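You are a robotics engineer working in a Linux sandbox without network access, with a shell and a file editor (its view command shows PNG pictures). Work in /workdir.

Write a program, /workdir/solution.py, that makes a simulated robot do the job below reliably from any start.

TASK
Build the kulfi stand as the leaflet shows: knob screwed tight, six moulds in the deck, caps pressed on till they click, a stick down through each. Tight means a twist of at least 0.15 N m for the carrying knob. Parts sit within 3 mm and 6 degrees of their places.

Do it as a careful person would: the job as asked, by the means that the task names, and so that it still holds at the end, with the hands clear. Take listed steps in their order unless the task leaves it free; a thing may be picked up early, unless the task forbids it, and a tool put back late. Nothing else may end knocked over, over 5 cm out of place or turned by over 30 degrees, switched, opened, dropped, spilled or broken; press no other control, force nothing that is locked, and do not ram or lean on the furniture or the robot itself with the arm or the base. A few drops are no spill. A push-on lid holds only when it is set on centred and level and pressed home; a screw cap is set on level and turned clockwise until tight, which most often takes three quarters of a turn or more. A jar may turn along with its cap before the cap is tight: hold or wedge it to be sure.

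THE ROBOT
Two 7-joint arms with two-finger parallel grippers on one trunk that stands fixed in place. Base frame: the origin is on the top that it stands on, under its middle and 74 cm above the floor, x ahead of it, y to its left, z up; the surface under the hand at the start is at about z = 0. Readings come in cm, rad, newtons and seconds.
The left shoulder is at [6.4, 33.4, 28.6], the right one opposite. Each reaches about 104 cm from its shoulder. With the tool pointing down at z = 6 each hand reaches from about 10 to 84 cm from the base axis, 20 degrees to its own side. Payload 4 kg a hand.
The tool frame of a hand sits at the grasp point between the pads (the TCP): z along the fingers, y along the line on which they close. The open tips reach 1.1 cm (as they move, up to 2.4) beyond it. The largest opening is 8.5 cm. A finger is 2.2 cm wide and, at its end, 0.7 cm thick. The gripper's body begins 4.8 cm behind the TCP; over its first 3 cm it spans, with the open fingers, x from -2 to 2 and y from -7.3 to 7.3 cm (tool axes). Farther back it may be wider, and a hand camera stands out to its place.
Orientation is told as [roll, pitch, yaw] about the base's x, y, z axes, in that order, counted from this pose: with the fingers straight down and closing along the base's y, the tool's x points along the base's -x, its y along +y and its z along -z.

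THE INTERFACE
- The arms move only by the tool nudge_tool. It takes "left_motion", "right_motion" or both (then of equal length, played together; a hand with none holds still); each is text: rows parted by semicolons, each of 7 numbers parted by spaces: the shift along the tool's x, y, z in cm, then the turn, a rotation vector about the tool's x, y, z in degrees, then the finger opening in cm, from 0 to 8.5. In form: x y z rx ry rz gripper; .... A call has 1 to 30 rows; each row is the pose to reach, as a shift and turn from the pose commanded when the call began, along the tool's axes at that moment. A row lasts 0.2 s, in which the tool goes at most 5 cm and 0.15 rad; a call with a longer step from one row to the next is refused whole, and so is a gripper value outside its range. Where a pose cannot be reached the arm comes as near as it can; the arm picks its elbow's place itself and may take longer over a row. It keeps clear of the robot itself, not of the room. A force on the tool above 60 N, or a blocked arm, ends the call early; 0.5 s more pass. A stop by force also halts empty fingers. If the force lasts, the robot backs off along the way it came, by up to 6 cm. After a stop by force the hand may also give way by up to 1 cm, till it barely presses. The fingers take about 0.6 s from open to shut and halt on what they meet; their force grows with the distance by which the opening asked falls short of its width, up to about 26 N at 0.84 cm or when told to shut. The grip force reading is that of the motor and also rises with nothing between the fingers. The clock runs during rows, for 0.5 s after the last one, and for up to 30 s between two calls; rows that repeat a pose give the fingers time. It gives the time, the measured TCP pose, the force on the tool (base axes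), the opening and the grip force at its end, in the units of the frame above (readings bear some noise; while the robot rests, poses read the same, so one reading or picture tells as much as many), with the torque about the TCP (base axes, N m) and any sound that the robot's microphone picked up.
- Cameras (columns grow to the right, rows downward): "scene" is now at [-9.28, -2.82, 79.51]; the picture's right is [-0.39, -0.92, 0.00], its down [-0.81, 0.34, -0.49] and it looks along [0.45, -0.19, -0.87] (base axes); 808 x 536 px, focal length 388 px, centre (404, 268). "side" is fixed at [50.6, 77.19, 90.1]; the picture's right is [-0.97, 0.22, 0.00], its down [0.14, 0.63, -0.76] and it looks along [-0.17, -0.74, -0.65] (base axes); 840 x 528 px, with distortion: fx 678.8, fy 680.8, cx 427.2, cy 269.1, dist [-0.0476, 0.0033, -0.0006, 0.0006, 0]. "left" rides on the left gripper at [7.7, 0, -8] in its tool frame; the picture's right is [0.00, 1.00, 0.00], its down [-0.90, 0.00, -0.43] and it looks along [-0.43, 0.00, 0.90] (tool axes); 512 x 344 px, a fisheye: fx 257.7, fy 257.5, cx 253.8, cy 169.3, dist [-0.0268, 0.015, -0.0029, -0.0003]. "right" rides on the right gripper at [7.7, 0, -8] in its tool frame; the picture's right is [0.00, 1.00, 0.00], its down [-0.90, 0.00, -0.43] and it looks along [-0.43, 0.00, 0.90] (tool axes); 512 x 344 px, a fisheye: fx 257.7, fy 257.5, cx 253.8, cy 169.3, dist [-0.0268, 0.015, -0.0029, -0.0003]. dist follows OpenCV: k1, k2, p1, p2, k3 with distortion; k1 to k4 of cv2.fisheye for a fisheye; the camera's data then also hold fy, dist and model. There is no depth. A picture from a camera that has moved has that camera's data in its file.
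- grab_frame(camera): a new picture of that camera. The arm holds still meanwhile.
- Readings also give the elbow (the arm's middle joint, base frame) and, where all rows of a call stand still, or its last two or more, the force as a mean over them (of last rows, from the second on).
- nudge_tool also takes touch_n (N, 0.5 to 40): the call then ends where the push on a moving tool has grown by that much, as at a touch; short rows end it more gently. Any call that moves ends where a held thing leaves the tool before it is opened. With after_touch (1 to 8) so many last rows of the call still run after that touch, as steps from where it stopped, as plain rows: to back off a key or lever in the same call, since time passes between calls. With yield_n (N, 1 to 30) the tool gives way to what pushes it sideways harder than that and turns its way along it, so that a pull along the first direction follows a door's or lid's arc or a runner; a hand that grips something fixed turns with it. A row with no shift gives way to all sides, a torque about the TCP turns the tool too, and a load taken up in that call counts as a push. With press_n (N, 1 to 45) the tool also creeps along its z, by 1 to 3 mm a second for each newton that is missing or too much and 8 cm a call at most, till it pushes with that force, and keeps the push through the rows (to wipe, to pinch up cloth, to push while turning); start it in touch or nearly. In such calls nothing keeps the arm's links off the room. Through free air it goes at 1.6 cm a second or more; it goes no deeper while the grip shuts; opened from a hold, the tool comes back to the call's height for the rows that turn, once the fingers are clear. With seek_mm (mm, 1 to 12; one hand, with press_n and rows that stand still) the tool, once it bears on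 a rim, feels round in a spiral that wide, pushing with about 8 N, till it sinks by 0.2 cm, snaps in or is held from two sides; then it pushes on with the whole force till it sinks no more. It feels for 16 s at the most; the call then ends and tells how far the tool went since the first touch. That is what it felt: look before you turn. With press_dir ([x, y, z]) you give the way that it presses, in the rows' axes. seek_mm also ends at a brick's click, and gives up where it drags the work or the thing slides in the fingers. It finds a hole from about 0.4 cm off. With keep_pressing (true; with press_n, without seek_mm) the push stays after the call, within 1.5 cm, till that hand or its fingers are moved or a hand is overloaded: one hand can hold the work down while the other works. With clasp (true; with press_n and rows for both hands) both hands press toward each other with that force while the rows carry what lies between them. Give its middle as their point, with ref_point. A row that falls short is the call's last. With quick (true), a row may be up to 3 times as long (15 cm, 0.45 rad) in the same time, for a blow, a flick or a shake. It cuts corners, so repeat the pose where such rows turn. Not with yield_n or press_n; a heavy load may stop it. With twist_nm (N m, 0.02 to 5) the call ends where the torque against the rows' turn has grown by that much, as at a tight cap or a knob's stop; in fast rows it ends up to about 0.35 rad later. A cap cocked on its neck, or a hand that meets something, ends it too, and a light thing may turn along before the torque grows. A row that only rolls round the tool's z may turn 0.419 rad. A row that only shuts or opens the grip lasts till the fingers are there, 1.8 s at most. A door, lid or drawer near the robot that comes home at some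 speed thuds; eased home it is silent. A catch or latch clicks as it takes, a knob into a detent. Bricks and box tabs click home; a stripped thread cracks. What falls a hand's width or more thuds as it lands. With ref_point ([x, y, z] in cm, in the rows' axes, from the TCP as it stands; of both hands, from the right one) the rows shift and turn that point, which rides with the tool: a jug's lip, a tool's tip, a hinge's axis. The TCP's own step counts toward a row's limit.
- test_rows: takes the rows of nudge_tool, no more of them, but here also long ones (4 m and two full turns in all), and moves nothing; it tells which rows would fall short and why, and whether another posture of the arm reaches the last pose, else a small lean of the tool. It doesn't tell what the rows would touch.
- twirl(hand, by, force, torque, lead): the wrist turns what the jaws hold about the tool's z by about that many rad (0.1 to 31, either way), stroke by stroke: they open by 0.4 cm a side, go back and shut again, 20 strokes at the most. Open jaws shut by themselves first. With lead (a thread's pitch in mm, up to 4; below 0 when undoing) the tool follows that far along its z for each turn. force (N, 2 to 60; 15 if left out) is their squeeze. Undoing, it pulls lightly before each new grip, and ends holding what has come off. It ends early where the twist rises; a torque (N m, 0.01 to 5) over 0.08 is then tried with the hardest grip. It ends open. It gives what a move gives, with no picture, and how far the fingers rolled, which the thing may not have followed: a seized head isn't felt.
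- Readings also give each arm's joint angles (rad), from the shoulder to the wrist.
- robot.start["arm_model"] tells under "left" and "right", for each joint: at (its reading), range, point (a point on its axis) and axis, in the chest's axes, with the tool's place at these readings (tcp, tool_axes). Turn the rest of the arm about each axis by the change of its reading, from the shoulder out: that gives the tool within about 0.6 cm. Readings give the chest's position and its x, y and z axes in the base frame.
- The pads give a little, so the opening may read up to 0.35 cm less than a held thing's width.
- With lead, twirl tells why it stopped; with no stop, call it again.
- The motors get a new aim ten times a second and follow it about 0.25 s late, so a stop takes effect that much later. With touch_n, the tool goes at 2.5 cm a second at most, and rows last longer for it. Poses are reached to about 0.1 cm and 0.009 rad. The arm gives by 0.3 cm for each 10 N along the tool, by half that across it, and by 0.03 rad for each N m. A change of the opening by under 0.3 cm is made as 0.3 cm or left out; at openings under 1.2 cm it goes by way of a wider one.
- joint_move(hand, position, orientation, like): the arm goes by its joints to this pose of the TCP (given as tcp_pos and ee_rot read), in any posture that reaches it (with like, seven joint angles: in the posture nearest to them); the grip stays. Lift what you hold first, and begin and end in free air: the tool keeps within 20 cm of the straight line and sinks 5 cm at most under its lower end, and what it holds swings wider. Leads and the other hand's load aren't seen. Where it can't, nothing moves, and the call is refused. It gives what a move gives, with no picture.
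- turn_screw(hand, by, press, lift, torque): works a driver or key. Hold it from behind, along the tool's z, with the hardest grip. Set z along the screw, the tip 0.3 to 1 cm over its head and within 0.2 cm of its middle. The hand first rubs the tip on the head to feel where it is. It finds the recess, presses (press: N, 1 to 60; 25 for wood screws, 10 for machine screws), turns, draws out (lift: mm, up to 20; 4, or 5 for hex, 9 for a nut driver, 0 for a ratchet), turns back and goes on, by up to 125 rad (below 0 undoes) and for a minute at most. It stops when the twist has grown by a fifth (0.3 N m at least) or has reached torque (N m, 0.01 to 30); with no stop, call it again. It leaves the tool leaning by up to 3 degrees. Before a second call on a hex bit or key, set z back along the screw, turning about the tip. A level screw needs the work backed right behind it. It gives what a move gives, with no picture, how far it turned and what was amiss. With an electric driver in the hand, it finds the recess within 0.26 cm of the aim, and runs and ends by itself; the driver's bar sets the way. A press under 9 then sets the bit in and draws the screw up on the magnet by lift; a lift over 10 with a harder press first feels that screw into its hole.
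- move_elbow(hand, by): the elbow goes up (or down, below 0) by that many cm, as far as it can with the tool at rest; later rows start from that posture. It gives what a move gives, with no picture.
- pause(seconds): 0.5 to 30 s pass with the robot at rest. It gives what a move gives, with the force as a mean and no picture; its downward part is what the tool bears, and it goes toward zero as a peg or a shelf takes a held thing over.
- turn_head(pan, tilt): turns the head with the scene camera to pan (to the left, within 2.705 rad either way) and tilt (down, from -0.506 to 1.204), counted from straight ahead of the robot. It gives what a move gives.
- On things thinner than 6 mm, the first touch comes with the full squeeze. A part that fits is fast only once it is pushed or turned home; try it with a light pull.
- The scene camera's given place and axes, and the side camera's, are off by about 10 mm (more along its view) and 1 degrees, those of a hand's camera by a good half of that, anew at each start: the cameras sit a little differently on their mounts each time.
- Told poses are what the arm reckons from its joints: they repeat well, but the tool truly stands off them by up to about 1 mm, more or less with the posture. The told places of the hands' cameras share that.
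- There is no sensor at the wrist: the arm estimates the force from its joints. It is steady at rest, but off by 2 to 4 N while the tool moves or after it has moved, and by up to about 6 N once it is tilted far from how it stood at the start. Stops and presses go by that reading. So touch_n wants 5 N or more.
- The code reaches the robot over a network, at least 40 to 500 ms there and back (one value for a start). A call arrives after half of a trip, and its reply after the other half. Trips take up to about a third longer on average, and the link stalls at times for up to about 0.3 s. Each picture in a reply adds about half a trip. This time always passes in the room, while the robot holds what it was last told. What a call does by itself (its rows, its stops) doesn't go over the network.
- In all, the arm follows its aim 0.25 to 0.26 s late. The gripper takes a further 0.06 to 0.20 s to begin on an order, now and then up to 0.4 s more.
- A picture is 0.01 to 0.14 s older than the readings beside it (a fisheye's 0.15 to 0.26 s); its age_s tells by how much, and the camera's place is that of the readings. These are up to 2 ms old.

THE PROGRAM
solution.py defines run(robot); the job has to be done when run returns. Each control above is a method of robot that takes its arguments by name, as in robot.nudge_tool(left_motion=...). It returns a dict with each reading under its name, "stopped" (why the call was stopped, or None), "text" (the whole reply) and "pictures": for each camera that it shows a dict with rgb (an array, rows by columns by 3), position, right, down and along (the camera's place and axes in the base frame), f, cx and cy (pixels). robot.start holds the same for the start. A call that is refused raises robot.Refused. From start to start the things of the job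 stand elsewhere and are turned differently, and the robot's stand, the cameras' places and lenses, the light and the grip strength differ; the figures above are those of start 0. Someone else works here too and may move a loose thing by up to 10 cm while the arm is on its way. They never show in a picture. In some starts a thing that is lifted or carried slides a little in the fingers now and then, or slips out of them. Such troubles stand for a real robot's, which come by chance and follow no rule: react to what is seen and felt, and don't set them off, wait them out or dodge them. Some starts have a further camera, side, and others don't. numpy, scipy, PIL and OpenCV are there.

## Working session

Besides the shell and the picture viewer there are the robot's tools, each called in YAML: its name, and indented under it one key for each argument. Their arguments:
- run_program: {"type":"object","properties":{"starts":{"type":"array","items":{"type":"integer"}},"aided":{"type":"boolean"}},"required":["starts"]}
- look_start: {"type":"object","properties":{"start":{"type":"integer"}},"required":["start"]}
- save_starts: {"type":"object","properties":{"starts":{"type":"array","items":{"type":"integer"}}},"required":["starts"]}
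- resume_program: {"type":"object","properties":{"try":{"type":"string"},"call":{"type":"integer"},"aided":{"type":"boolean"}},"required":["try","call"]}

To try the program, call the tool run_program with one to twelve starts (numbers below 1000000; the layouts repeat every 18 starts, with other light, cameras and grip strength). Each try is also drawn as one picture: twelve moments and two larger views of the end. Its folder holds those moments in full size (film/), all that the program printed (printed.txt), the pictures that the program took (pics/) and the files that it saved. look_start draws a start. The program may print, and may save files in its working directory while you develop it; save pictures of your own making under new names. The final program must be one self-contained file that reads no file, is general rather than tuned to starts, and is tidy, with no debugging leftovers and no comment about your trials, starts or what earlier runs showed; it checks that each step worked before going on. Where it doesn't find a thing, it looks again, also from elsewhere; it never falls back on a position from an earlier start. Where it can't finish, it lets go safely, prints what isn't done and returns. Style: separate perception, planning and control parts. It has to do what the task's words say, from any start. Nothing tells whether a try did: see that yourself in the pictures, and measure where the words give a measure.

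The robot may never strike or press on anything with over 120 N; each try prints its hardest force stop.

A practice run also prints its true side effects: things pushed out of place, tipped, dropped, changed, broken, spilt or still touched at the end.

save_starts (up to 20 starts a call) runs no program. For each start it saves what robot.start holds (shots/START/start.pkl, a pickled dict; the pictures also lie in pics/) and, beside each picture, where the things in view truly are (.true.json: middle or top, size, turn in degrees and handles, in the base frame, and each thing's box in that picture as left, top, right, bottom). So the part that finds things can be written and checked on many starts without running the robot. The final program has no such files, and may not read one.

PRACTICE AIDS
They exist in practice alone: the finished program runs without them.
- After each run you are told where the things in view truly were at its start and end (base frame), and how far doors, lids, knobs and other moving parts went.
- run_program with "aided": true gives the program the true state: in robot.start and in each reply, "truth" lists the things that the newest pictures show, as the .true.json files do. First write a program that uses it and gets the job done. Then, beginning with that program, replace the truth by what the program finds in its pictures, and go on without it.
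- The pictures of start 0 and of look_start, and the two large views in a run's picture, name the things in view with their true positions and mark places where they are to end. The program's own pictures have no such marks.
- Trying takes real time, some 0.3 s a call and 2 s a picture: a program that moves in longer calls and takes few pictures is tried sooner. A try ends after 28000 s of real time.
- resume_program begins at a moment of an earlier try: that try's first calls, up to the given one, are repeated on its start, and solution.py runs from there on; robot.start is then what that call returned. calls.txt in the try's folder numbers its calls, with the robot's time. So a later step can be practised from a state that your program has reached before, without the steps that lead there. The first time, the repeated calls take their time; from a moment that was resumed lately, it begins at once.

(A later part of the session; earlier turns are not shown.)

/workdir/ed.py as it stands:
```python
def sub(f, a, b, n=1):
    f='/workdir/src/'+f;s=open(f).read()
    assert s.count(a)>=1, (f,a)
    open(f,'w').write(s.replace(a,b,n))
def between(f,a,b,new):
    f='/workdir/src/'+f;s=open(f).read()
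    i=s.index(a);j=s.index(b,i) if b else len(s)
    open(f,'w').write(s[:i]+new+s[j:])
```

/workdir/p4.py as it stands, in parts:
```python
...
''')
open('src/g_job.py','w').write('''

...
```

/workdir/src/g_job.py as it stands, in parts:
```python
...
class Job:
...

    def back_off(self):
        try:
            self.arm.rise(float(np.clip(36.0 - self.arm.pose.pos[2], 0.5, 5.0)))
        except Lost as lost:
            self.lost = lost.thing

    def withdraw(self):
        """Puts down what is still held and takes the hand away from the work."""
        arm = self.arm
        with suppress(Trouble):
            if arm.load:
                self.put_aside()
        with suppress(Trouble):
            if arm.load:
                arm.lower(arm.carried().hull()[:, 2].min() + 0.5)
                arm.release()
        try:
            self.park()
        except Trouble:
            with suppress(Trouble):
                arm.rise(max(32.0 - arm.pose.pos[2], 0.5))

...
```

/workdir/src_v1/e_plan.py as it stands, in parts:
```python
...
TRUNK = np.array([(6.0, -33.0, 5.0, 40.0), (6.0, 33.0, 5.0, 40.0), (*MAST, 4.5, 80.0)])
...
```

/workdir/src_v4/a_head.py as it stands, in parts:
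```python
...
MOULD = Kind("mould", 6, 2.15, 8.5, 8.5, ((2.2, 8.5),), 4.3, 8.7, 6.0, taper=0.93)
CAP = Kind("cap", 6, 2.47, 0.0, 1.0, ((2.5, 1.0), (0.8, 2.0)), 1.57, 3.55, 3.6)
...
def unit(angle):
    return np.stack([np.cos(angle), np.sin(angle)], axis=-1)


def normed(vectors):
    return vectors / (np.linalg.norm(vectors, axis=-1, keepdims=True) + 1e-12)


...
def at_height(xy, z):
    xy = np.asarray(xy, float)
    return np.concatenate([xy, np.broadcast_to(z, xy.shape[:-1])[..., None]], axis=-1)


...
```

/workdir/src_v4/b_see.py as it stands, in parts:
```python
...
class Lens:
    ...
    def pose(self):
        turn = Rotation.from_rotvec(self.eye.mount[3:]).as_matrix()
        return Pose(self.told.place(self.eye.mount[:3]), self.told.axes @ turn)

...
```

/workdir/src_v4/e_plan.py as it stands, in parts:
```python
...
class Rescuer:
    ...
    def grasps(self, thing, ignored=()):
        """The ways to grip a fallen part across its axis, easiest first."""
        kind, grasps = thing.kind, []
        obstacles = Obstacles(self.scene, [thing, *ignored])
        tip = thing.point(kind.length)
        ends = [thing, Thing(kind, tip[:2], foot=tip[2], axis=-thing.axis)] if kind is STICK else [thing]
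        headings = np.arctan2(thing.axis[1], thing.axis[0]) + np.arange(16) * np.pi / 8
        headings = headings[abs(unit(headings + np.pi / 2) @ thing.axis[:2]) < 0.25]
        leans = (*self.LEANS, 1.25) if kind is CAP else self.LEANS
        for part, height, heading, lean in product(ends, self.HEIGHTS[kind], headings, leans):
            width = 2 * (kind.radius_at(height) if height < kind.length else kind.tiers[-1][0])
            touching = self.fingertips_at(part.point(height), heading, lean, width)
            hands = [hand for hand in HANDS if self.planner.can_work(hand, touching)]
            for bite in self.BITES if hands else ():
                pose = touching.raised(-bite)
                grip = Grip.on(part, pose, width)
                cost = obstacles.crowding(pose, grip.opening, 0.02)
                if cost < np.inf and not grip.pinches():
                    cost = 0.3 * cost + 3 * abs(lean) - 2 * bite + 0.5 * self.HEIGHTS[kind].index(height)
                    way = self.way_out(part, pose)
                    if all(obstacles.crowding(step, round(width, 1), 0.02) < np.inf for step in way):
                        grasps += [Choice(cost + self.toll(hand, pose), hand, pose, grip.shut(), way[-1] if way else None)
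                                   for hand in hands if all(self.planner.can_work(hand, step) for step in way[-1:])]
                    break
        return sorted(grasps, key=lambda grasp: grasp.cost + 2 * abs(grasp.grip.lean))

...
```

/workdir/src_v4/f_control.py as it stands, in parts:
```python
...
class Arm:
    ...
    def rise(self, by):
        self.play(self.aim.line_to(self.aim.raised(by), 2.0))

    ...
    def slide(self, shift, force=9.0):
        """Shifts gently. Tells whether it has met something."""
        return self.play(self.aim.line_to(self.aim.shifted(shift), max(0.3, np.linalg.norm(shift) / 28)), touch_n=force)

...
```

```bash
cd /workdir; cat src/a_head.py src/f_control.py
```

```text
"""Builds the kulfi stand: deck, knob, six moulds, six caps, six sticks.

Lengths are in cm, angles in rad, forces in N; places are in the base frame.
The file has four parts: perception, planning, control, and the job that joins them.
"""
from contextlib import suppress
from dataclasses import dataclass, field, replace
from functools import cache
from itertools import chain, islice, product

import cv2
import numpy as np
from scipy.ndimage import distance_transform_edt, map_coordinates, maximum_filter
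from scipy.optimize import least_squares
from scipy.spatial.transform import Rotation

UP = np.array([0.0, 0.0, 1.0])
HANDS = ("right", "left")


# ======================================================================================
# The parts and the hand
# ======================================================================================

@dataclass(frozen=True)
class Kind:
    """A kind of part. Heights count from its foot."""
    name: str
    count: int
    radius: float          # its outline is a drum of this radius ...
    low: float             # ... from this height ...
    high: float            # ... to this one
    tiers: tuple           # (radius, top) of the drums that it fills
    width: float = 0.0     # across the place where it is gripped
    grip: float = 0.0      # height of the TCP when it is gripped
    opening: float = 0.0   # of the fingers round it
    taper: float = 0.0     # by which the radius of the first drum shrinks toward the foot

    @property
    def height(self):
        return max(top for _, top in self.tiers)

    @property
    def length(self):
        """Of the first drum."""
        return self.tiers[0][1]

    def radius_at(self, height):
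        return self.tiers[0][0] - self.taper * (1 - height / self.length)


BASE = Kind("base", 1, 9.2, 0.0, 0.6, ((9.2, 0.6), (1.1, 8.8)))
DECK = Kind("deck", 1, 9.2, 0.0, 0.3, ((9.2, 0.3), (1.15, 2.2)), 2.27, 2.9, 4.5)
KNOB = Kind("knob", 1, 1.45, 0.3, 2.65, ((1.5, 2.8),), 3.0, 3.1, 4.8)
MOULD = Kind("mould", 6, 2.15, 8.5, 8.5, ((2.2, 8.5),), 4.3, 8.7, 6.0, taper=0.93)
CAP = Kind("cap", 6, 2.47, 0.0, 1.0, ((2.5, 1.0), (0.8, 2.0)), 1.57, 3.55, 3.6)
BLOCK = Kind("block", 1, 8.1, 0.0, 4.0, ((8.1, 4.0),))
STICK = Kind("stick", 6, 0.3, 0.0, 13.5, ((0.3, 13.5),), 0.58, 13.2, 2.4)

HOLE_RADIUS, HOLE_RING = 1.925, 6.58
BLOCK_HALF = np.array([4.0, 7.0])
BLOCK_HOLES = np.array(list(product((-2.0, 2.0), (-4.5, 0.0, 4.5))))
STICK_FOOT, STICK_TOP = 0.6, 14.1

# Height of a part's foot where it first meets the stand, and where it is home.
ENTRY = {DECK: 8.8, KNOB: 8.8, MOULD: 5.7, CAP: 9.0, STICK: 10.3}
HOME = {DECK: 5.4, KNOB: 7.6, MOULD: 0.6, CAP: 8.3, STICK: 1.0}
TIGHT = 0.15

# The robot's pedestals and mast as upright drums: x, y, radius, top.
MAST = (-0.5, 0.0)
TRUNK = np.array([(6.0, -33.0, 5.0, 40.0), (6.0, 33.0, 5.0, 40.0), (*MAST, 4.5, 80.0)])


class Trouble(Exception):
    """A step has not worked and may be tried again."""


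class Hopeless(Exception):
    """The job can't go on."""


def wrap(angle, period=2 * np.pi):
    return (angle + period / 2) % period - period / 2


def unit(angle):
    return np.stack([np.cos(angle), np.sin(angle)], axis=-1)


def normed(vectors):
    return vectors / (np.linalg.norm(vectors, axis=-1, keepdims=True) + 1e-12)


def turned(points, angle):
    """Points of the plane, turned about the origin."""
    c, s = np.cos(angle), np.sin(angle)
    return np.asarray(points, float) @ np.array([[c, s], [-s, c]])


def at_height(xy, z):
    xy = np.asarray(xy, float)
    return np.concatenate([xy, np.broadcast_to(z, xy.shape[:-1])[..., None]], axis=-1)


def distance(a, b):
    return float(np.linalg.norm(np.asarray(a)[:2] - np.asarray(b)[:2]))


def hole_offsets(yaw):
    return HOLE_RING * unit(yaw + np.arange(6) * np.pi / 3)


def tip_reach(opening):
    """How far the fingertips stand beyond the TCP."""
    return 2.4 - 5.7 * (1 - np.cos(np.arcsin((opening / 2 - 0.62) / 5.7)))


def finger_boxes(opening):
    """Boxes (low corner, high corner, tool frame) round the pads and links of both fingers."""
    inner, tip = opening / 2, tip_reach(opening)
    one = [((-1.1, inner, tip - 2.0), (1.1, inner + 0.8, tip)),
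           ((-1.1, inner, tip - 3.8), (1.1, inner + 1.5, tip - 2.0)),
           ((-2.0, inner, tip - 6.0), (2.0, inner + 3.1, tip - 3.8)),
           ((-2.0, 0.0, -9.0), (2.0, 6.2 + opening / 7.7, tip - 6.0))]
    other = [((a[0], -b[1], a[2]), (b[0], -a[1], b[2])) for a, b in one]
    return one + other


def box_points(box, spacing):
    axes = [np.linspace(a, b, int(np.ceil((b - a) / spacing)) + 1) for a, b in zip(*box)]
    return np.array(list(product(*axes)))


@dataclass
class Pose:
    """Place of the TCP and the tool's axes as columns."""
    pos: np.ndarray
    axes: np.ndarray

    @staticmethod
    def pointing(pos, heading, lean=0.0):
        """Fingers down with the camera's side toward heading, then leant toward that side."""
        turn = Rotation.from_euler("ZXY", [heading, np.pi, lean])
        return Pose(np.array(pos, float), turn.as_matrix())

    @property
    def heading(self):
        return float(np.arctan2(self.axes[0, 1], -self.axes[1, 1]))

    @property
    def lean(self):
        return float(np.arctan2(self.axes[2, 0], -self.axes[2, 2]))

    def shifted(self, by):
        return Pose(self.pos + by, self.axes)

    def levelled(self):
        return Pose.pointing(self.pos, self.heading)

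    def raised(self, by):
        return self.shifted(by * UP)

    def turn_to(self, other):
        """The rotation vector, about the own axes, that leads to another pose."""
        return Rotation.from_matrix(self.axes.T @ other.axes).as_rotvec()

    def toward(self, other, share):
        turn = Rotation.from_rotvec(share * self.turn_to(other)).as_matrix()
        return Pose(self.pos + share * (other.pos - self.pos), self.axes @ turn)

    def line_to(self, other, step=4.0):
        """Evenly spaced poses up to another one, each within a row's reach of the last."""
        steps = max(np.linalg.norm(other.pos - self.pos) / step, np.linalg.norm(self.turn_to(other)) / 0.13)
        count = max(int(np.ceil(steps)), 1)
        return [self.toward(other, k / count) for k in range(1, count + 1)]

    def at(self, xy=None, z=None):
        xy = self.pos[:2] if xy is None else xy
        return Pose(at_height(xy, self.pos[2] if z is None else z), self.axes)

    def place(self, points):
        return self.pos + np.asarray(points) @ self.axes.T

    def local(self, points):
        return (np.asarray(points) - self.pos) @ self.axes



# ======================================================================================
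# Control
# ======================================================================================

POINTING_DOWN = np.diag([-1.0, 1.0, -1.0])


class Lost(Trouble):
    """A part is no longer where it should be; thing tells where it was last."""

    def __init__(self, thing, how):
        super().__init__(f"the {thing.kind.name} {how}")
        self.thing = thing


class Arm:
    """One arm: its last readings, the pose that it was last told, and its grip on what it holds."""

    def __init__(self, robot, hand):
        self.robot, self.hand, self.eye = robot, hand, Eye()
        self.load, self.slid = None, False
        self.note(robot.start)
        self.aim, self.opening = self.pose, min(self.width, 8.5)

    def order(self, tool, **arguments):
        try:
            return getattr(self.robot, tool)(**arguments)
        except self.robot.Refused as refusal:
            raise Trouble(f"{tool} was refused: {refusal}") from refusal

    def note(self, reply):
        self.reply = reply
        turn = Rotation.from_euler("xyz", self.reading("ee_rot")).as_matrix()
        self.pose = Pose(self.reading("tcp_pos"), turn @ POINTING_DOWN)
        self.width = float(self.reading("width"))

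    def reading(self, name):
        return np.array(self.reply[f"{self.hand}_{name}"], float)

    @property
    def foot(self):
        """Where the foot of the held part is."""
        return self.pose.place(self.load.foot)

    def carried(self):
        """The held part where it is now."""
        return self.load.part(self.pose)

    def balls(self):
        return self.load.balls() if self.load else hand_balls(self.opening)

    def rows(self, poses):
        rows = [(*self.aim.local(pose.pos), *np.degrees(self.aim.turn_to(pose)), self.opening) for pose in poses]
        return {f"{self.hand}_motion": "; ".join(" ".join(f"{v:.4f}" for v in row) for row in rows)}

    def can_follow(self, poses):
        sparse = poses[::-(len(poses) // 24 + 1)][::-1]
        return "fall short" not in self.order("test_rows", **self.rows(sparse))["text"]

    def play(self, poses, **options):
        """One call of rows. Tells whether it was stopped."""
        self.note(self.order("nudge_tool", **self.rows(poses), **options))
        stopped = bool(self.reply["stopped"])
        close = np.linalg.norm(self.pose.pos - poses[-1].pos) < 0.2 \
            and np.linalg.norm(self.pose.turn_to(poses[-1])) < 0.02
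        self.aim = poses[-1].toward(self.pose, 0.5) if close and not stopped else self.pose
        if self.load and self.width < 0.6 * self.load.width - 0.1:
            thing, self.load = self.carried(), None
            raise Lost(thing, "has slipped out of the fingers")
        return stopped

    def follow(self, poses):
        """Goes through free air and comes to rest. Under a leaning hand the elbow drifts, so it is lifted on the way."""
        poses = poses + poses[-1:]
        length = 8 if max(abs(pose.lean) for pose in poses) > 0.4 else 20
        for chunk in np.array_split(np.arange(len(poses)), -(-len(poses) // length)):
            stopped = self.play([poses[i] for i in chunk])
            if stopped or np.linalg.norm(self.pose.pos - poses[chunk[-1]].pos) > 1.0:
                raise Trouble(f"the {self.hand} hand didn't get where it was sent")
            self.lift_elbow(8.0)

    def go(self, pose, step=3.0):
        self.follow(self.aim.line_to(pose, step))

    def rise(self, by):
        self.play(self.aim.line_to(self.aim.raised(by), 2.0))

    def joint_move(self, pose, like):
        """Goes to a pose in the posture nearest to some joint angles. Tells whether there was a way."""
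        orientation = Rotation.from_matrix(pose.axes @ POINTING_DOWN).as_euler("xyz")
        try:
            self.note(self.robot.joint_move(hand=self.hand, position=pose.pos.tolist(), orientation=orientation.tolist(),
                                            like=like.tolist()))
        except self.robot.Refused:
            return False
        self.aim = self.pose
        return True

    def straighten(self):
        """Rises, then goes by the joints to a high pose in the posture that the planner reckons with."""
        self.rise(max(36.0 - self.pose.pos[2], 0.5))
        poses = [station(self.hand, *place) for place in (PARK[self.hand], *HUBS[::-1])]
        for _ in range(2):
            if any(self.joint_move(pose, joint_angles(self.hand, pose)) for pose in poses):
                return
            self.unwind()

    def unwind(self):
        """Sets the upper arm straight up, where the first and third joints can turn back against each other."""
        pose = station(self.hand, *UPRIGHT)
        for swing in np.linspace(azimuth(self.hand, self.pose.pos) * INWARD[self.hand], UPRIGHT[0], 3):
            self.joint_move(station(self.hand, swing, *UPRIGHT[1:]), self.reading("joint angles"))
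        for like in np.linspace(self.reading("joint angles"), joint_angles(self.hand, pose), 9)[1:]:
            self.joint_move(pose, like)

    def is_twisted(self):
        """Whether the arm has got into another posture than the planner reckons with."""
        errors = abs(self.reading("joint angles") - joint_angles(self.hand, self.pose))
        return errors.max() > 2.0 or errors[2] > 1.6

    def lift_elbow(self, tolerance=1.5):
        """Brings the elbow back over the line from shoulder to wrist if it has swung aside."""
        sag = SHOULDERS[self.hand][2] + UPPER_ARM * np.cos(joint_angles(self.hand, self.pose)[1]) - self.reading("elbow")[2]
        if sag > tolerance:
            self.note(self.order("move_elbow", hand=self.hand, by=float(sag)))
            self.aim = self.pose

    def centre(self, xy, tolerance):
        """Shifts sideways till the held part is over xy."""
        for _ in range(3):
            error = xy - self.foot[:2]
            if np.linalg.norm(error) < tolerance:
                break
            self.play(self.aim.line_to(self.aim.shifted([*error, 0.0])))

    def slide(self, shift, force=9.0):
        """Shifts gently. Tells whether it has met something."""
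        return self.play(self.aim.line_to(self.aim.shifted(shift), max(0.3, np.linalg.norm(shift) / 28)), touch_n=force)

    def lower(self, by, force=6.0):
        return self.slide(-by * UP, force)

    def press(self, force):
        """Pushes down and eases off again. Tells whether a snap was heard."""
        at_rest = self.reading("force")[2]
        self.play([self.aim] * 8, press_n=force)
        heard = any(word in self.reply["text"].partition("heard")[2] for word in ("snap", "click"))
        for _ in range(3):
            push = self.reading("force")[2] - at_rest
            if push > 1.0:
                self.play([self.aim.raised(min(0.03 * push + 0.05, 1.0))] * 2)
        return heard

    def roll(self, angle, sink, step, **options):
        """Turns about the tool's axis, going down by sink meanwhile. Tells how far it has turned."""
        start = self.aim
        count = int(np.ceil(abs(angle) / step))
        poses = [Pose(start.place([0, 0, sink * share]), start.axes @ Rotation.from_rotvec([0, 0, angle * share]).as_matrix())
                 for share in np.arange(1, count + 1) / count]
        if not self.play(poses, **options):
            return angle
        return angle / 2 + wrap(start.turn_to(self.pose)[2] - angle / 2)

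    def set_fingers(self, opening):
        self.opening = opening
        self.play([self.aim] * 2)

    def seize(self, thing, width, slack=0.3):
        """Shuts the fingers on a thing. Tells whether they hold something of about that width."""
        self.set_fingers(0.0)
        if abs(self.width - width) > slack:
            return False
        self.load, self.slid = Grip.on(thing, self.pose, width).shut(), False
        return True

    def release(self):
        """Opens the fingers. Returns the part as it is left."""
        thing, opening, self.load = self.carried(), self.load.opening, None
        self.set_fingers(opening)
        return thing

    def look(self):
        """Takes a picture. A held part is measured in it and then left out of it."""
        picture = self.order("grab_frame", camera=self.hand)["pictures"][self.hand]
        view = View(picture, self.eye, self.pose, self.width)
        if self.load:
            held = self.carried()
            if held.kind is not STICK:
                fit = held.seen_in(view)
                self.slid = not fit or distance(fit.xy, held.xy) > 0.22
                if not self.slid:
                    held.take([fit])
                    self.load = Grip.on(held, self.pose, self.load.width)
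            view.hide(held.hull())
        return view
```

```bash
cd /workdir; cat t_resc.py; cat t_push.py; cat lg.sh; ls runs | tail -20; ./lg.sh runs/024_start65 300 345 220
```

```text
from t_plan import *
import collections
N=int(sys.argv[2]);kind={k.name:k for k in (MOULD,CAP,STICK,KNOB)}[sys.argv[1]];res=collections.Counter();T0=time.time();tm=[]
for s in map(int,sys.argv[3:]):
  rng=np.random.default_rng(s)
  for n in range(N):
    sc=scene(s);P=Planner(sc);R=Rescuer(P);base=sc.loose(BASE)[0]
    for k in (DECK,KNOB,MOULD,CAP,STICK):
        for i in range(k.count if k is not kind else rng.integers(k.count)):
            t=sc.loose(k)[rng.integers(len(sc.loose(k)))];sc.remove(t);build(sc,t,base.xy+(hole_offsets(0)[i] if k.count>1 else 0))
        if k is kind: break
    site=base.xy+hole_offsets(0)[len(sc.built(kind))]
    t=sc.loose(kind)[rng.integers(len(sc.loose(kind)))];sc.remove(t)
    while 1:
        xy=t.xy+(base.xy-t.xy)*rng.uniform(0,float(os.environ.get("SH",.7)))+rng.normal(size=2)*5;d=unit(rng.uniform(0,6.28))
        th=stray(kind,at_height(xy,1.5 if kind in(CAP,KNOB) else 0.3),normed(at_height(d*1e-3,-1) if kind is CAP else at_height(d,0)))
        h=th.hull()[:,:2]
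        if sc.ground.room_at(h).min()>0.5 and min(o.gap_to(h).min() for o in sc.things)>0 and np.linalg.norm(h[:,None]-TRUNK[:,:2],axis=2).min()>5: break
    sc.add(th);t0=time.time();p=R.plan(th,site);tm.append(time.time()-t0)
    np_=0
    while p is None and len(sc.loose(kind))>1:
        t=[t for t in sc.loose(kind) if t is not th][0];sc.remove(t);build(sc,t,site);site=base.xy+hole_offsets(0)[len(sc.built(kind))];p=R.plan(th,site);res['later']+=bool(p)
    while p is None and np_<4:
        t0=time.time();u=R.push(th);tm.append(time.time()-t0)
        if not u: break
        np_+=1;hs=np.linspace(0,kind.length,28);c=u.start.pose.place([0,0,2.3]);w=normed(u.shift);P_=th.point(hs)-c;side=abs(P_[:,0]*w[1]-P_[:,1]*w[0])+.01*(P_@w);h=hs[side.argmin()] if kind.length>5 else kind.length/2
        sc.remove(th);th=sc.add(R.pushed(th,h,u.shift-.7*w*(not u.drag)));res["drag"]+=u.drag;p=R.plan(th,site)
    if np_: res['pushes',np_,bool(p)]+=1
    if p is None: res['none']+=1;print(s,'NONE',np_,th.middle.round(),th.axis.round(1),len(R.grasps(th)),'grasps base',base.xy.round(),'open %.1f'%R.openness(th,[t for t in sc.things if t is not th]),'room %.1f'%sc.ground.room_at(th.middle[None,:2])[0],min((round(float(t.gap_to(th.middle[:2])),1),t.kind.name) for t in sc.things if t is not th));continue
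    g=p.grasp
    direct=p.stopover is None or g.grip.part(p.stopover.pose).tilt<1.1
    res['direct' if direct else 'lay']+=1
    if not P.route(g.hand,station(g.hand,*PARK[g.hand]),g.pose.raised(6),hand_balls(g.grip.opening)): print(s,'NOWAY',xy.round())
print(kind.name,sorted(res.items(),key=str),'time mean %.1f max %.1f'%(np.mean(tm),max(tm)))
from t_plan import *
s=int(sys.argv[1]);kind={k.name:k for k in (MOULD,CAP,STICK,KNOB)}[sys.argv[2]];x,y,ax,ay=eval(sys.argv[3]);n=5
sc=scene(s);P=Planner(sc);R=Rescuer(P);base=sc.loose(BASE)[0]
for k in (DECK,KNOB,MOULD,CAP,STICK):
    for i in range(k.count if k is not kind else n):
        t=sc.loose(k)[0];sc.remove(t);build(sc,t,base.xy+(hole_offsets(0)[i] if k.count>1 else 0))
    if k is kind: break
sc.remove(sc.loose(kind)[0]);th=sc.add(stray(kind,np.array([x,y,1.5 if kind is KNOB else .3]),normed(np.array([ax,ay,0.]))))
others=[t for t in sc.things if t is not th];now=R.openness(th,others);B=Obstacles(sc,[th]);print('now %.1f'%now,'gaps',[(t.kind.name,t.gap_to(th.hull()[:,:2]).min().round(1)) for t in others if t.kind in(BASE,BLOCK)])
for h,sh,d in R.strokes(th):
    if d:
        g=R.openness(R.pushed(th,h,sh),others)-now;best=[]
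        for st,_ in R.beginnings(th,h,normed(sh),True):
            G=[B.gaps(st.shifted(k*sh),hand_balls(0.)) for k in (0,.25,.5,1)];G=[np.r_[x[0],x[1]+1.3,x[2:]] for x in G]
            best.append((round(min(x.min() for x in G),2),[min(int(x.argmin()),3) for x in G],round(st.heading,1),round(st.lean,2),any(P.can_work(hd,st) and P.can_work(hd,st.shifted(sh)) for hd in HANDS)))
        print(h,sh.round(1),'gain %.1f'%g,str(sorted(best)[-3:]).replace('np.float64','').replace('np.',''))
print(R.push(th) and 'PUSH')
#!/bin/bash
# lg.sh dir from to [width]
awk -v a=$2 -v b=$3 '/^[0-9]+ /{n=$1} n>=a && n<=b' runs/$1/log.txt | sed 's/stopped in row \([0-9]*\) ([a-z]* hand): the force on the tool changed by as much as was asked; the commanded/touch r\1/; s/>travel>follow//; s/fit_//; s/\.0,/,/g; s/\.0\]/]/g; s/, /,/g; s/seen_in //; s/{.touch_n.: /{t/; s/work>//; s/_work2>//; s/_pick2>//; s/>_play2//g; s/ Mz -*0.0[0-9]//; s/ q3 -*0\.[01]//; s/fetch>//; s/ e[0-9][0-9] / /' | grep -v "PIC\|every row" | { if [ -z "$ALL" ]; then sed 's/ ALL .*//'; else cat; fi; } | uniq | cut -c1-${4:-200}
022_start47
022_start48
022_start49
022_start50
022_start51
022_start52
022_start53
023_start51
024_start54
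024_start55
024_start56
024_start57
024_start58
024_start59
024_start60
024_start61
024_start62
024_start63
024_start64
024_start65awk: fatal: cannot open file `runs/runs/024_start65/log.txt' for reading: No such file or directory
```

```bash
cd /workdir; ./lg.sh 024_start65 285 345 220; cat runs/024_start65/printed.txt | tail
```

```text
   # calibrate [-0.15,0.12,-0.82,-0.05,0.39,0.78]
286 519s search>seek>views_from>follow>order l [12.42,15.79,20.01] F [2,-1,3] w 8.52 q3 0.8 q7 2.2   
288 522s search>seek>views_from>follow>order l [0.69,13.64,19.96] F [1,-0,1] w 8.52 q3 0.2 q7 0.7   
290 525s search>seek>views_from>way_to>straighten>rise>order l [0.68,13.68,36.05] F [1,0,1] w 8.52 q3 0.2 q7 0.6   
291 532s search>seek>views_from>way_to>straighten>joint_move l [38.27,46.67,35.01] F [-1,-0,3] w 8.52 q7 0.0   
292 536s search>seek>views_from>follow>order l [9.53,9.69,19.95] F [1,-1,4] w 8.52 q3 -0.8 q7 0.0   
294 540s search>seek>views_from>follow>order l [16.93,16.17,19.94] F [0,-2,2] w 8.52 q3 -0.6 q7 -0.6   
296 543s search>seek>views_from>follow>order l [5,14.66,19.98] F [-2,-2,3] w 8.52 q3 -1.0 q7 -1.7   
   # recognise None
   # follow score 0.90 [4.17,11.67,2.33] [-0.48,-0.87,0.11]
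   # track mould mid [4.17,11.67,1.72] axis [-0.48,-0.87,0.11] astray
298 549s search>seek>views_from>follow>order l [2.42,15.64,19.98] F [-1,-1,4] Mz -0.11 w 8.52 q3 -0.8 q7 -0.6   
299 552s search>seek>views_from>follow>order l [-0.21,16.87,19.99] F [1,-1,1] w 8.52 q3 -0.6 q7 0.9   
300 556s search>seek>views_from>follow>order l [-1.96,18.17,20.01] F [1,-2,2] w 8.52 q3 -0.4 q7 2.1   
302 559s search>seek>views_from>follow>order l [8.9,13.38,19.95] F [-0,-1,4] w 8.52 q3 -0.2 q7 1.4   
304 562s search>seek>views_from>follow>order l [4.57,16.65,19.94] F [0,-2,2] w 8.52 q3 -0.4 q7 0.2   
306 565s search>seek>views_from>follow>order l [12.02,7.3,20.01] F [-2,0,3] Mz -0.12 w 8.52 q3 -0.5 q7 -0.9   
308 568s search>seek>views_from>follow>order l [11.36,17.14,20] F [0,-0,3] w 8.52 q3 -0.4 q7 -1.7   
   # recognise None
   # follow score 0.88 [4.12,11.63,2.4] [-0.47,-0.87,0.14]
   # track mould mid [4.11,11.61,1.72] axis [-0.47,-0.87,0.11] astray
   # plan NONE
   # push mould mid [4.11,11.61,1.72] axis [-0.47,-0.87,0.11] astray right from [5.31,14.77,5.24] lean 0.25 by [3.32,6.16,0] DRAG
310 576s mould>push>take_over>change_to>park>order l [38.21,46.65,34.99] F [1,-2,4] Mz -0.11 w 8.52 q3 0.5 q7 0.1   
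311 578s mould>push>set_fingers>order r [20.37,-64.87,34.07] F [-1,-0,-2] w 0.0 q3 0.6 q7 0.1   
312 mould>push>approach>can_follow>order test: right hand would fall short: row 14,15,16,17,18,19 (row 14: joint 6,7 at its end (1 is at the shoulder); short by 1.2 cm and 0.925 rad; another posture of the arm reaches th
   # plan NONE
   # push mould mid [4.11,11.61,1.72] axis [-0.47,-0.87,0.11] astray right from [5.31,14.77,5.24] lean -0.25 by [3.32,6.16,0] DRAG
313 579s mould>push>set_fingers>order r [20.37,-64.87,34.07] F [-1,-0,-2] w 0.0 q3 0.6 q7 0.1   
315 585s mould>push>approach>follow>order r [45.79,-20.7,25.06] F [1,-0,-2] w 0.0 q7 -0.8   
316 589s mould>push>approach>follow>order r [5.09,14.52,17.13] F [-1,-0,-1] w 0.0 q3 -0.3 q7 -1.5   
317 590s mould>push>go>follow>order r [5.39,14.79,10.24] F [0,-2,-1] w 0.0 q3 -0.3 q7 -1.5   
318 595s mould>push>lower>slide>order r [5.36,14.82,5.32] F [-0,0,2] w 0.0 q3 -0.2 q7 -1.4 {t6.0} STOP touch r20 
319 600s mould>push>order r [7.65,20.92,2.61] F [-3,-6,10] w 0.0 q3 -0.2 q7 -1.4 {'press_n': 10.0}  
320 601s mould>push>rise>order r [7.92,21.03,10.14] F [-0,1,-1] w 0.0 q3 -0.2 q7 -1.5   
321 603s search>seek>take_over>change_to>park>order r [7.77,21.08,21.99] F [1,-0,-0] w 0.0 q3 -0.2 q7 -1.5   
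!! Setback: the right hand didn't get where it was sent.
322 604s back_off>rise>order r [7.76,21.11,22.35] F [-0,-0,-2] w 0.0 q3 -0.2 q7 -1.5   
323 605s search>seek>take_over>change_to>park>order r [7.76,21.12,22.32] F [-0,-1,-2] w 0.0 q3 -0.2 q7 -1.5   
!! Setback: the right hand didn't get where it was sent.
324 606s back_off>rise>order r [7.76,21.12,22.33] F [-0,-1,-2] w 0.0 q3 -0.2 q7 -1.5   
325 606s search>seek>take_over>change_to>park>order r [7.76,21.12,22.33] F [-0,-1,-2] w 0.0 q3 -0.2 q7 -1.5   
!! Setback: the right hand didn't get where it was sent.
326 607s back_off>rise>order r [7.76,21.12,22.33] F [-0,-1,-2] w 0.0 q3 -0.2 q7 -1.5   
327 608s search>seek>take_over>change_to>park>order r [7.77,21.12,22.33] F [-0,-1,-2] w 0.0 q3 -0.2 q7 -1.5   
!! Setback: the right hand didn't get where it was sent.
328 609s back_off>rise>order r [7.76,21.12,22.33] F [-0,-1,-2] w 0.0 q3 -0.2 q7 -1.5   
329 610s search>seek>take_over>change_to>park>order r [7.77,21.12,22.33] F [-0,-1,-2] w 0.0 q3 -0.2 q7 -1.5   
!! Setback: the right hand didn't get where it was sent.
330 610s back_off>rise>order r [7.76,21.12,22.33] F [-0,-1,-2] w 0.0 q3 -0.2 q7 -1.5   
331 611s search>seek>take_over>change_to>park>order r [7.77,21.12,22.33] F [-0,-1,-2] w 0.0 q3 -0.2 q7 -1.5   
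!! Setback: the right hand didn't get where it was sent.
332 612s back_off>rise>order r [7.76,21.12,22.33] F [-0,-1,-2] w 0.0 q3 -0.2 q7 -1.5   
333 613s search>seek>take_over>change_to>park>order r [7.76,21.12,22.33] F [-0,-1,-2] w 0.0 q3 -0.2 q7 -1.5   
!! Setback: the right hand didn't get where it was sent.
334 614s back_off>rise>order r [7.77,21.12,22.33] F [-0,-1,-2] w 0.0 q3 -0.2 q7 -1.5   
335 615s search>seek>take_over>change_to>park>order r [7.76,21.12,22.33] F [-0,-1,-2] w 0.0 q3 -0.2 q7 -1.5   
!! Setback: the right hand didn't get where it was sent.
336 615s back_off>rise>order r [7.77,21.12,22.33] F [-0,-1,-2] w 0.0 q3 -0.2 q7 -1.5   
!! Stopped: the same step fails again and again. Not fitted: 1 x mould,6 x cap,6 x stick.
337 616s withdraw>park>order r [7.76,21.12,22.33] F [-0,-1,-2] w 0.0 q3 -0.2 q7 -1.5   
338 617s withdraw>rise>order r [7.76,21.12,22.33] F [-0,-1,-2] w 0.0 q3 -0.2 q7 -1.5   
Setback: the mould isn't where it was.
Setback: the right hand didn't get where it was sent.
Setback: the right hand didn't get where it was sent.
Setback: the right hand didn't get where it was sent.
Setback: the right hand didn't get where it was sent.
Setback: the right hand didn't get where it was sent.
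Setback: the right hand didn't get where it was sent.
Setback: the right hand didn't get where it was sent.
Setback: the right hand didn't get where it was sent.
Stopped: the same step fails again and again. Not fitted: 1 x mould, 6 x cap, 6 x stick.
```

```bash
cd /workdir; cat src/d_scene.py
```

```text
@dataclass(eq=False)
class Thing:
    """A part where it is thought to be. Its riders go along when it moves."""
    kind: Kind
    xy: np.ndarray
    yaw: float = 0.0
    foot: float = 0.0
    built: bool = False
    merit: float = 0.0
    riders: list = field(default_factory=list)
    axis: np.ndarray = field(default_factory=UP.copy)
    astray: bool = False

    def point(self, height):
        """The point of its axis at a height over its foot."""
        return at_height(self.xy, self.foot) + np.multiply.outer(height, self.axis)

    @property
    def top(self):
        """The middle of the outline's upper edge."""
        return self.point(self.kind.high)

    @property
    def middle(self):
        return self.point(self.kind.length / 2)

    @property
    def tilt(self):
        return float(np.arccos(np.clip(self.axis[2], -1, 1)))

    def holes(self):
        """The places on it that take a further part."""
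        if self.kind is BLOCK:
            return self.xy + turned(BLOCK_HOLES, self.yaw)
        return self.xy + hole_offsets(self.yaw) if self.kind is DECK else self.xy[None]

    def free_holes(self):
        return [xy for xy in self.holes() if all(distance(xy, rider.xy) > 2.0 for rider in self.riders)]

    def move(self, xy, turn=0.0):
        for rider in self.riders:
            rider.move(xy + turned(rider.xy - self.xy, turn))
        self.xy, self.yaw = xy, self.yaw + turn

    def take(self, sightings):
        """Moves to where some sightings agree that it is."""
        weight = np.array([s.error for s in sightings]) ** -2
        period = np.pi if self.kind is BLOCK else np.pi / 3
        turn = np.average([wrap(s.yaw - self.yaw, period) for s in sightings], weights=weight)
        self.move(np.average([s.xy for s in sightings], axis=0, weights=weight),
                  turn if self.kind in (BLOCK, DECK) else 0.0)

    def seen_in(self, view, slack=0.4):
        """The sighting of this thing about where it is thought to be, or None."""
        turns = np.linspace(-0.32, 0.32, 9) if self.kind is DECK else [0.0]
        fits = [fit_outline(view, self.kind, self.xy, self.foot, self.yaw + turn, slack) for turn in turns]
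        fits = [fit for fit in fits if fit and fit.good and distance(fit.xy, self.xy) < 1.5 * slack]
        return max(fits, key=lambda fit: fit.support, default=None)

    def gone_from(self, view):
        """Whether the view shows bare table where this thing should be."""
        spots = self.xy + 0.6 * self.kind.radius * unit(np.arange(12) * np.pi / 6)
        colours, valid = view.sample(at_height(spots, self.top[2])[None])
        return (is_table(colours) & valid).mean() > 0.4

    def drums(self):
        """Rows of x, y, radius and top of upright drums that together fill a round thing."""
        if self.tilt > 0.15:
            heights = np.linspace(0, self.kind.height, int(self.kind.height) + 1)
            radii = self.kind.radius_at(heights)
            x, y, z = self.point(heights).T
            return np.column_stack([x, y, np.maximum(radii, 0.6), z + radii * np.hypot(*self.axis[:2])])
        return np.array([(*self.xy, radius, self.foot + top) for radius, top in self.kind.tiers])

    def gap_to(self, xy):
        """How far places of the table are from its outline; below 0 inside it."""
        if self.kind is BLOCK:
            beyond = abs(turned(xy - self.xy, -self.yaw)) - BLOCK_HALF
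            return np.linalg.norm(np.maximum(beyond, 0), axis=-1) + np.minimum(beyond.max(axis=-1), 0)
        drums = self.drums()
        return (np.linalg.norm(np.asarray(xy)[..., None, :] - drums[:, :2], axis=-1) - drums[:, 2]).min(axis=-1)

    def hull(self):
        """Points round the thing."""
        if self.kind is BLOCK:
            corners = self.xy + turned(BLOCK_HALF * list(product((-1, 1), repeat=2)), self.yaw)
            return np.vstack([at_height(corners, z) for z in (0.0, BLOCK.height)])
        ring = unit(np.arange(16) * np.pi / 8) @ np.linalg.svd([self.axis])[2][1:]
        drums = [(self.kind.radius_at(z), z) for z in np.linspace(0, self.kind.length, int(self.kind.length / 2) + 2)]
        return np.vstack([self.point(z) + radius * ring for radius, z in drums + list(self.kind.tiers[1:])])


def stray(kind, middle, axis):
    """A part that has fallen. Ends that are nearly down on the table are taken to lie on it."""
    heights = np.array([0.0, kind.length])
    ends = middle + np.outer(heights - kind.length / 2, axis)
    if kind is CAP:
        ends[:, 2] -= min(ends[0, 2], 0.0)
    else:
        resting = kind.radius_at(heights) * np.hypot(*axis[:2])
        ends[:, 2] = np.where(ends[:, 2] < resting + (0.9 if kind is MOULD else 0.35), resting, ends[:, 2])
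    thing = Thing(kind, ends[0, :2], foot=ends[0, 2], axis=normed(ends[1] - ends[0]), astray=True)
    return Thing(kind, middle[:2]) if kind in (CAP, KNOB) and thing.tilt < 0.3 and thing.foot < 0.3 else thing


def grouped(sightings):
    groups = []
    for sighting in sorted(sightings, key=lambda s: s.error):
        near = [g for g in groups if g[0].kind is sighting.kind and distance(g[0].xy, sighting.xy) < 2.0]
        if near:
            near[0].append(sighting)
        else:
            groups.append([sighting])
    return groups


def agreeing(thing, views):
    """The sightings of a thing, if most of the views that should show it do. Sets its merit."""
    fits = [fit_outline(view, thing.kind, thing.xy, thing.foot, thing.yaw, 0.4)
            for view in views if view.covers(thing.top)]
    fits = [fit for fit in fits if fit and fit.seen > 0.6]
    good = [fit for fit in fits if fit.good and distance(fit.xy, thing.xy) < 3 * fit.error + 0.2]
    thing.merit = sum(fit.support for fit in good) / (len(fits) + 1)
    return good if len(good) >= max(2, 0.4 * len(fits)) else []


class Ground:
    """Where bare table has been seen, on a grid of 1 cm."""

    CORNER, SHAPE = np.array([-15.0, -115.0]), (105, 200)

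    def __init__(self):
        self.xy = self.CORNER + np.moveaxis(np.indices(self.SHAPE), 0, -1)
        self.votes, self.looks = np.zeros(self.SHAPE), np.zeros(self.SHAPE)
        self.under_parts = np.zeros(self.SHAPE, bool)
        self.room = np.full(self.SHAPE, -20.0)
        self.far_edge = np.inf

    def add(self, views, things):
        for view in views:
            eye = view.lens.pose.pos
            colours, valid = view.sample(at_height(self.xy, 0.0))
            valid &= np.linalg.norm(self.xy - eye[:2], axis=2) < 1.3 * eye[2]
            self.votes += valid & is_table(colours)
            self.looks += valid
        for thing in things:
            self.under_parts |= thing.gap_to(self.xy) < 1.5
        bare = (self.votes > 0.2 * self.looks) | self.under_parts
        bare = cv2.medianBlur(bare.astype(np.uint8), 3) > 0
        self.room = np.where(bare, distance_transform_edt(bare) - 0.5, 0.5 - distance_transform_edt(~bare))
        self.far_edge = np.percentile((self.xy[..., 0] * bare).max(axis=0)[bare.any(axis=0)], 90)

    def bare_in(self, view):
        """The part of a picture in which nothing but table and parts should show."""
        mask = np.zeros_like(view.valid)
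        for ring in cv2.findContours((self.room > 1.0).astype(np.uint8), cv2.RETR_EXTERNAL, cv2.CHAIN_APPROX_NONE)[0]:
            edge = at_height(self.CORNER + ring[:, 0, ::-1], 0.0)
            cv2.fillPoly(mask, [view.lens.project(edge).astype(np.int32)], 1)
        for x, y, radius, _ in TRUNK:
            view.lens.paint(mask, box_points(((x - radius, y - radius, 0), (x + radius, y + radius, 22)), 5.0))
        return mask

    def room_at(self, xy):
        """The distance to the edge of the bare table; below 0 beyond it."""
        return map_coordinates(self.room, (xy - self.CORNER).T, order=1, mode="nearest")


class Scene:
    """What is known of the table: the parts on it and the bare places."""

    SOUGHT = (DECK, BASE, BLOCK, MOULD, CAP, KNOB)

    def __init__(self):
        self.things = []
        self.ground = Ground()
        self.groups = []
        self.at_first = [], []   # the views of the first survey and the parts as they stood in them

    def loose(self, kind):
        return [t for t in self.things if t.kind is kind and not t.built]

    def built(self, kind):
        return [t for t in self.things if t.kind is kind and t.built]

    def missing(self):
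        return [kind for kind in (*self.SOUGHT, STICK) if len(self.loose(kind) + self.built(kind)) < kind.count]

    def has_room_for(self, kind, xy, instead_of=None):
        """Whether a thing of this kind could stand at xy without being inside another."""
        core = 0.7 * min(kind.radius, 4.0)
        return all(t.gap_to(xy) > core for t in self.things if t is not instead_of and t.kind is not STICK)

    def calibrate(self, views, groups):
        for eye in dict.fromkeys(view.lens.eye for view in views):
            eye.calibrate(self.groups + groups)

    def candidates(self, kind, views, foot=0.0):
        """The upright things of a kind on which some views agree, with their sightings, best first."""
        found = []
        for group in grouped(s for view in views for s in find(view, kind, view.middle, 32, foot)):
            thing = Thing(kind, group[0].xy, group[0].yaw, foot)
            thing.take(group)
            if sightings := agreeing(thing, views):
                found.append((thing, sightings))
        return sorted(found, key=lambda pair: -pair[0].merit)

    def discover(self, kind, views):
        """Adds the missing things of a kind that stand on the table in some views; returns them with their sightings."""
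        kept = []
        for thing, sightings in self.candidates(kind, views):
            if kind in self.missing() and self.has_room_for(kind, thing.xy) and not self.is_foreign(thing):
                self.things.append(thing)
                kept.append((thing, sightings))
        return kept

    def is_foreign(self, thing):
        """Whether a thing stands where earlier surveys saw neither bare table nor a part."""
        return bool(self.at_first[0]) and self.ground.room_at(thing.xy[None])[0] < 0.0

    def chart(self, views):
        """Finds all loose parts anew in the views of a survey."""
        rough = grouped(s for view in views for kind in (MOULD, CAP) for s in find(view, kind, view.middle, 32))
        self.calibrate(views, rough)
        known = {t.kind: t for t in self.loose(BLOCK) + self.loose(BASE)}
        self.things = [t for t in self.things if t.built or t.kind is STICK and not t.astray]
        kept = [pair for kind in self.SOUGHT for pair in self.discover(kind, views)]
        self.calibrate(views, [sightings for _, sightings in kept])
        for thing, sightings in kept:
            if thing.kind in known:
                self.things[self.things.index(thing)] = thing = known[thing.kind]
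            thing.take(sightings)
        if not self.loose(STICK) and not self.built(STICK):
            for block in self.loose(BLOCK):
                for xy in block.free_holes():
                    self.add(Thing(STICK, xy, foot=STICK_FOOT), block)
        self.ground.add(views, self.things)
        if not self.at_first[0] and not self.missing():
            self.at_first = views, [replace(thing) for thing in self.things]
        return [sightings for _, sightings in kept]

    def refine(self, views):
        """Learns a camera's mount, and the places of the parts, from several close views."""
        found = [(t, agreeing(t, views)) for t in self.things if t.kind is not STICK and not t.astray]
        found = [(thing, sightings) for thing, sightings in found if sightings]
        self.groups += [sightings for _, sightings in found]
        self.calibrate(views, [])
        for thing, sightings in found:
            thing.take(sightings)

    def find_again(self, thing, view):
        """Looks round a thing's place for one like it that isn't known yet, and takes that for it."""
        if thing.built:
            return self.find_stand(view) and (thing.kind is DECK or self.confirm(thing, view, 0.8))
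        found = [s for s in find(view, thing.kind, thing.xy, 13.0, thing.foot)
                 if thing.kind is DECK or self.has_room_for(thing.kind, s.xy, instead_of=thing)]
        if found:
            thing.take([min(found, key=lambda s: distance(s.xy, thing.xy))])
        return bool(found)

    def find_stand(self, view):
        """Follows the stand by the moulds and caps on it, and if they are too few, by its deck."""
        deck = self.built(DECK)[0]
        tops = [t for t in self.built(MOULD) if not t.riders] + self.built(CAP)
        found = [s for kind in (MOULD, CAP) for s in find(view, kind, deck.xy, 18.0, HOME[kind])]

        def matches(move):
            places = move[0] + turned([t.xy - deck.xy for t in tops], move[1])
            return sum(max(1 - distance(s.xy, xy), 0) for t, xy in zip(tops, places) for s in found if s.kind is t.kind)

        moves = [(s.xy - turned(t.xy - deck.xy, turn), turn)
                 for t, s, turn in product(tops, found, np.linspace(-0.52, 0.52, 27)) if s.kind is t.kind]
        move = max(moves, key=matches, default=None)
        if move and matches(move) > 2.2:
            deck.move(*move)
            return True
        found = find(view, DECK, deck.xy, 13.0, deck.foot)
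        if found:
            deck.take(found[:1])
        return bool(found)

    def refresh(self, view):
        """Follows loose parts that have been moved since they were last seen."""
        for thing in self.things:
            if thing.kind is not STICK and not thing.built and not thing.astray and view.covers(thing.top) \
                    and thing.gone_from(view) and not thing.seen_in(view):
                self.find_again(thing, view)

    def confirm(self, thing, view, slack=0.4):
        """Whether a view shows a thing about in its place. The place is put right by it."""
        if thing.kind is STICK:
            others = [t for t in self.things if t is not thing]
            return Trail(STICK, [view], others, self.ground).stick_stands(at_height(thing.xy, ENTRY[STICK]))
        fit = thing.seen_in(view, slack)
        if fit:
            thing.take([fit])
        return bool(fit)

    def recognise(self, kind, views):
        """Looks for a missing part that is upright: on the table, back in the block, or on the stand."""
        if kind is STICK:
            trail = Trail(STICK, views, self.things, self.ground)
            for holder in self.loose(BLOCK) + self.built(CAP):
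                for xy in holder.free_holes():
                    if trail.stick_stands(at_height(xy, holder.foot + holder.kind.height)):
                        foot = HOME[STICK] if holder.built else STICK_FOOT
                        return self.add(Thing(STICK, xy, foot=foot, built=holder.built), holder)
        for deck in self.built(DECK) if kind is MOULD else []:
            for xy in deck.free_holes():
                mould = Thing(MOULD, xy, foot=HOME[MOULD], built=True)
                if agreeing(mould, views):
                    return self.add(mould, deck)
        if kind in (DECK, MOULD):
            for thing, _ in self.discover(kind, views):
                return thing
        for shelf in self.built(DECK) + self.loose(BLOCK) if kind in (MOULD, KNOB) else []:
            for thing, _ in self.candidates(kind, views, shelf.top[2]):
                if shelf.gap_to(thing.xy) < 0.0 and thing.merit > 0.58:
                    return self.add(replace(thing, astray=True))
        return None

    def track(self, kind, views, centre=(0.0, 0.0), reach=np.inf):
        """The fallen part of a kind that some views show within reach of centre, or None."""
        if kind not in Trail.LOOKALIKES:
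            return None
        spots = Ground.CORNER + 0.4 * np.indices([int(size / 0.4) for size in Ground.SHAPE]).reshape(2, -1).T
        spots = spots[(self.ground.room_at(spots) > -1.0) & (np.linalg.norm(spots - centre, axis=1) < reach)]
        points = np.vstack([at_height(spots, z) for z in np.arange(0.3, 13.0, 0.4)])
        trail = Trail(kind, views, self.things, self.ground)
        cloud = points[trail.shows(points)]
        fit = trail.follow(cloud[~Trail(kind, *self.at_first, self.ground).shows(cloud)])
        if fit and kind is KNOB:
            knob = Thing(KNOB, trail.settle(fit[1], True)[1][:2])
            fit = trail.settle(fit[1], on_end=agreeing(knob, views) and knob.merit > 0.58)
        return stray(kind, *fit[1:]) if fit and fit[0] > (0.4 if kind is STICK else 0.45) else None

    def add(self, thing, onto=None):
        self.things.append(thing)
        if onto:
            onto.riders.append(thing)
        return thing

    def remove(self, thing):
        self.things.remove(thing)
        for other in self.things:
            if thing in other.riders:
                other.riders.remove(thing)
```

```bash
cd /workdir; cp -r src src_v5; cat > /tmp/e.py <<'E'
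from ed import *
between('src/g_job.py','    def back_off(self):','    def withdraw(self):','''    def back_off(self):
        """Lifts the hand a little. If the robot's own body keeps it from rising, the hand draws away from that."""
        arm = self.arm
        lift, height = float(np.clip(36.0 - arm.pose.pos[2], 0.5, 5.0)), arm.pose.pos[2]
        try:
            arm.rise(lift)
            if arm.pose.pos[2] < height + lift - 1.0:
                offsets = arm.pose.pos[:2] - TRUNK[:, :2]
                away = (offsets / np.linalg.norm(offsets, axis=1, keepdims=True) ** 3).sum(axis=0)
                arm.slide(at_height(5.0 * normed(away), 0.0))
        except Lost as lost:
            self.lost = lost.thing

''')
sub('src/e_plan.py','''        headings = headings[abs(unit(headings + np.pi / 2) @ thing.axis[:2]) < 0.25]
        leans = (*self.LEANS, 1.25) if kind is CAP else self.LEANS
        for part, height, heading, lean in product(ends, self.HEIGHTS[kind], headings, leans):
''','''        skews = abs(unit(headings + np.pi / 2) @ thing.axis[:2])
        headings = [(heading, skew) for heading, skew in zip(headings, skews) if skew < (0.45 if kind is MOULD else 0.25)]
        leans = (*self.LEANS, 1.25) if kind is CAP else self.LEANS
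        for part, height, (heading, skew), lean in product(ends, self.HEIGHTS[kind], headings, leans):
''')
sub('src/e_plan.py','''cost = 0.3 * cost + 3 * abs(lean) - 2 * bite + 0.5 * self.HEIGHTS[kind].index(height)''','''cost = 0.3 * cost + 3 * abs(lean) - 2 * bite + 0.5 * self.HEIGHTS[kind].index(height) + 4 * (skew > 0.25)''')
E
python /tmp/e.py; cat ed.py; ./mk.sh; time SH=0.1 python t_resc.py mould 8 0 1 2 3 4 5 6 7 8 9 10 11 12 13 14 15 16 17; nproc
```

```text
def sub(f, a, b, n=1):
    f='/workdir/src/'+f;s=open(f).read()
    assert s.count(a)>=1, (f,a)
    open(f,'w').write(s.replace(a,b,n))
def between(f,a,b,new):
    f='/workdir/src/'+f;s=open(f).read()
    i=s.index(a);j=s.index(b,i) if b else len(s)
    open(f,'w').write(s[:i]+new+s[j:])
2358 solution.py
1 NONE 0 [  8. -13.   2.] [ 0.5 -0.8  0.1] 0 grasps base [ 35. -20.] open 10.0 room 11.8 (13.0, 'cap')
3 NONE 0 [ 9. 12.  2.] [0.2 1.  0.1] 0 grasps base [ 37. -18.] open 10.0 room 10.8 (22.0, 'cap')
8 NONE 0 [  1. -12.   2.] [-0.7 -0.7  0.1] 0 grasps base [ 37. -29.] open 5.9 room 6.4 (30.4, 'base')
mould [('direct', 117), ('drag', 5), ('later', 2), ('lay', 24), ('none', 3), (('pushes', 1, True), 6)] time mean 0.5 max 8.3
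2Traceback (most recent call last):
  File "/tmp/e.py", line 2, in <module>
    between('src/g_job.py','    def back_off(self):','    def withdraw(self):','''    def back_off(self):
    ~~~~~~~^^^^^^^^^^^^^^^^^^^^^^^^^^^^^^^^^^^^^^^^^^^^^^^^^^^^^^^^^^^^^^^^^^^^^^^^^^^^^^^^^^^^^^^^^^^^^^
            """Lifts the hand a little. If the robot's own body keeps it from rising, the hand draws away from that."""
            ^^^^^^^^^^^^^^^^^^^^^^^^^^^^^^^^^^^^^^^^^^^^^^^^^^^^^^^^^^^^^^^^^^^^^^^^^^^^^^^^^^^^^^^^^^^^^^^^^^^^^^^^^^^
    ...<10 lines>...
    
    
    ''')
    ^^^^
  File "/workdir/ed.py", line 6, in between
    f='/workdir/src/'+f;s=open(f).read()
                          ~~~~^^^
FileNotFoundError: [Errno 2] No such file or directory: '/workdir/src/src/g_job.py'

real	1m43.124s
user	1m41.691s
sys	0m0.078s
```

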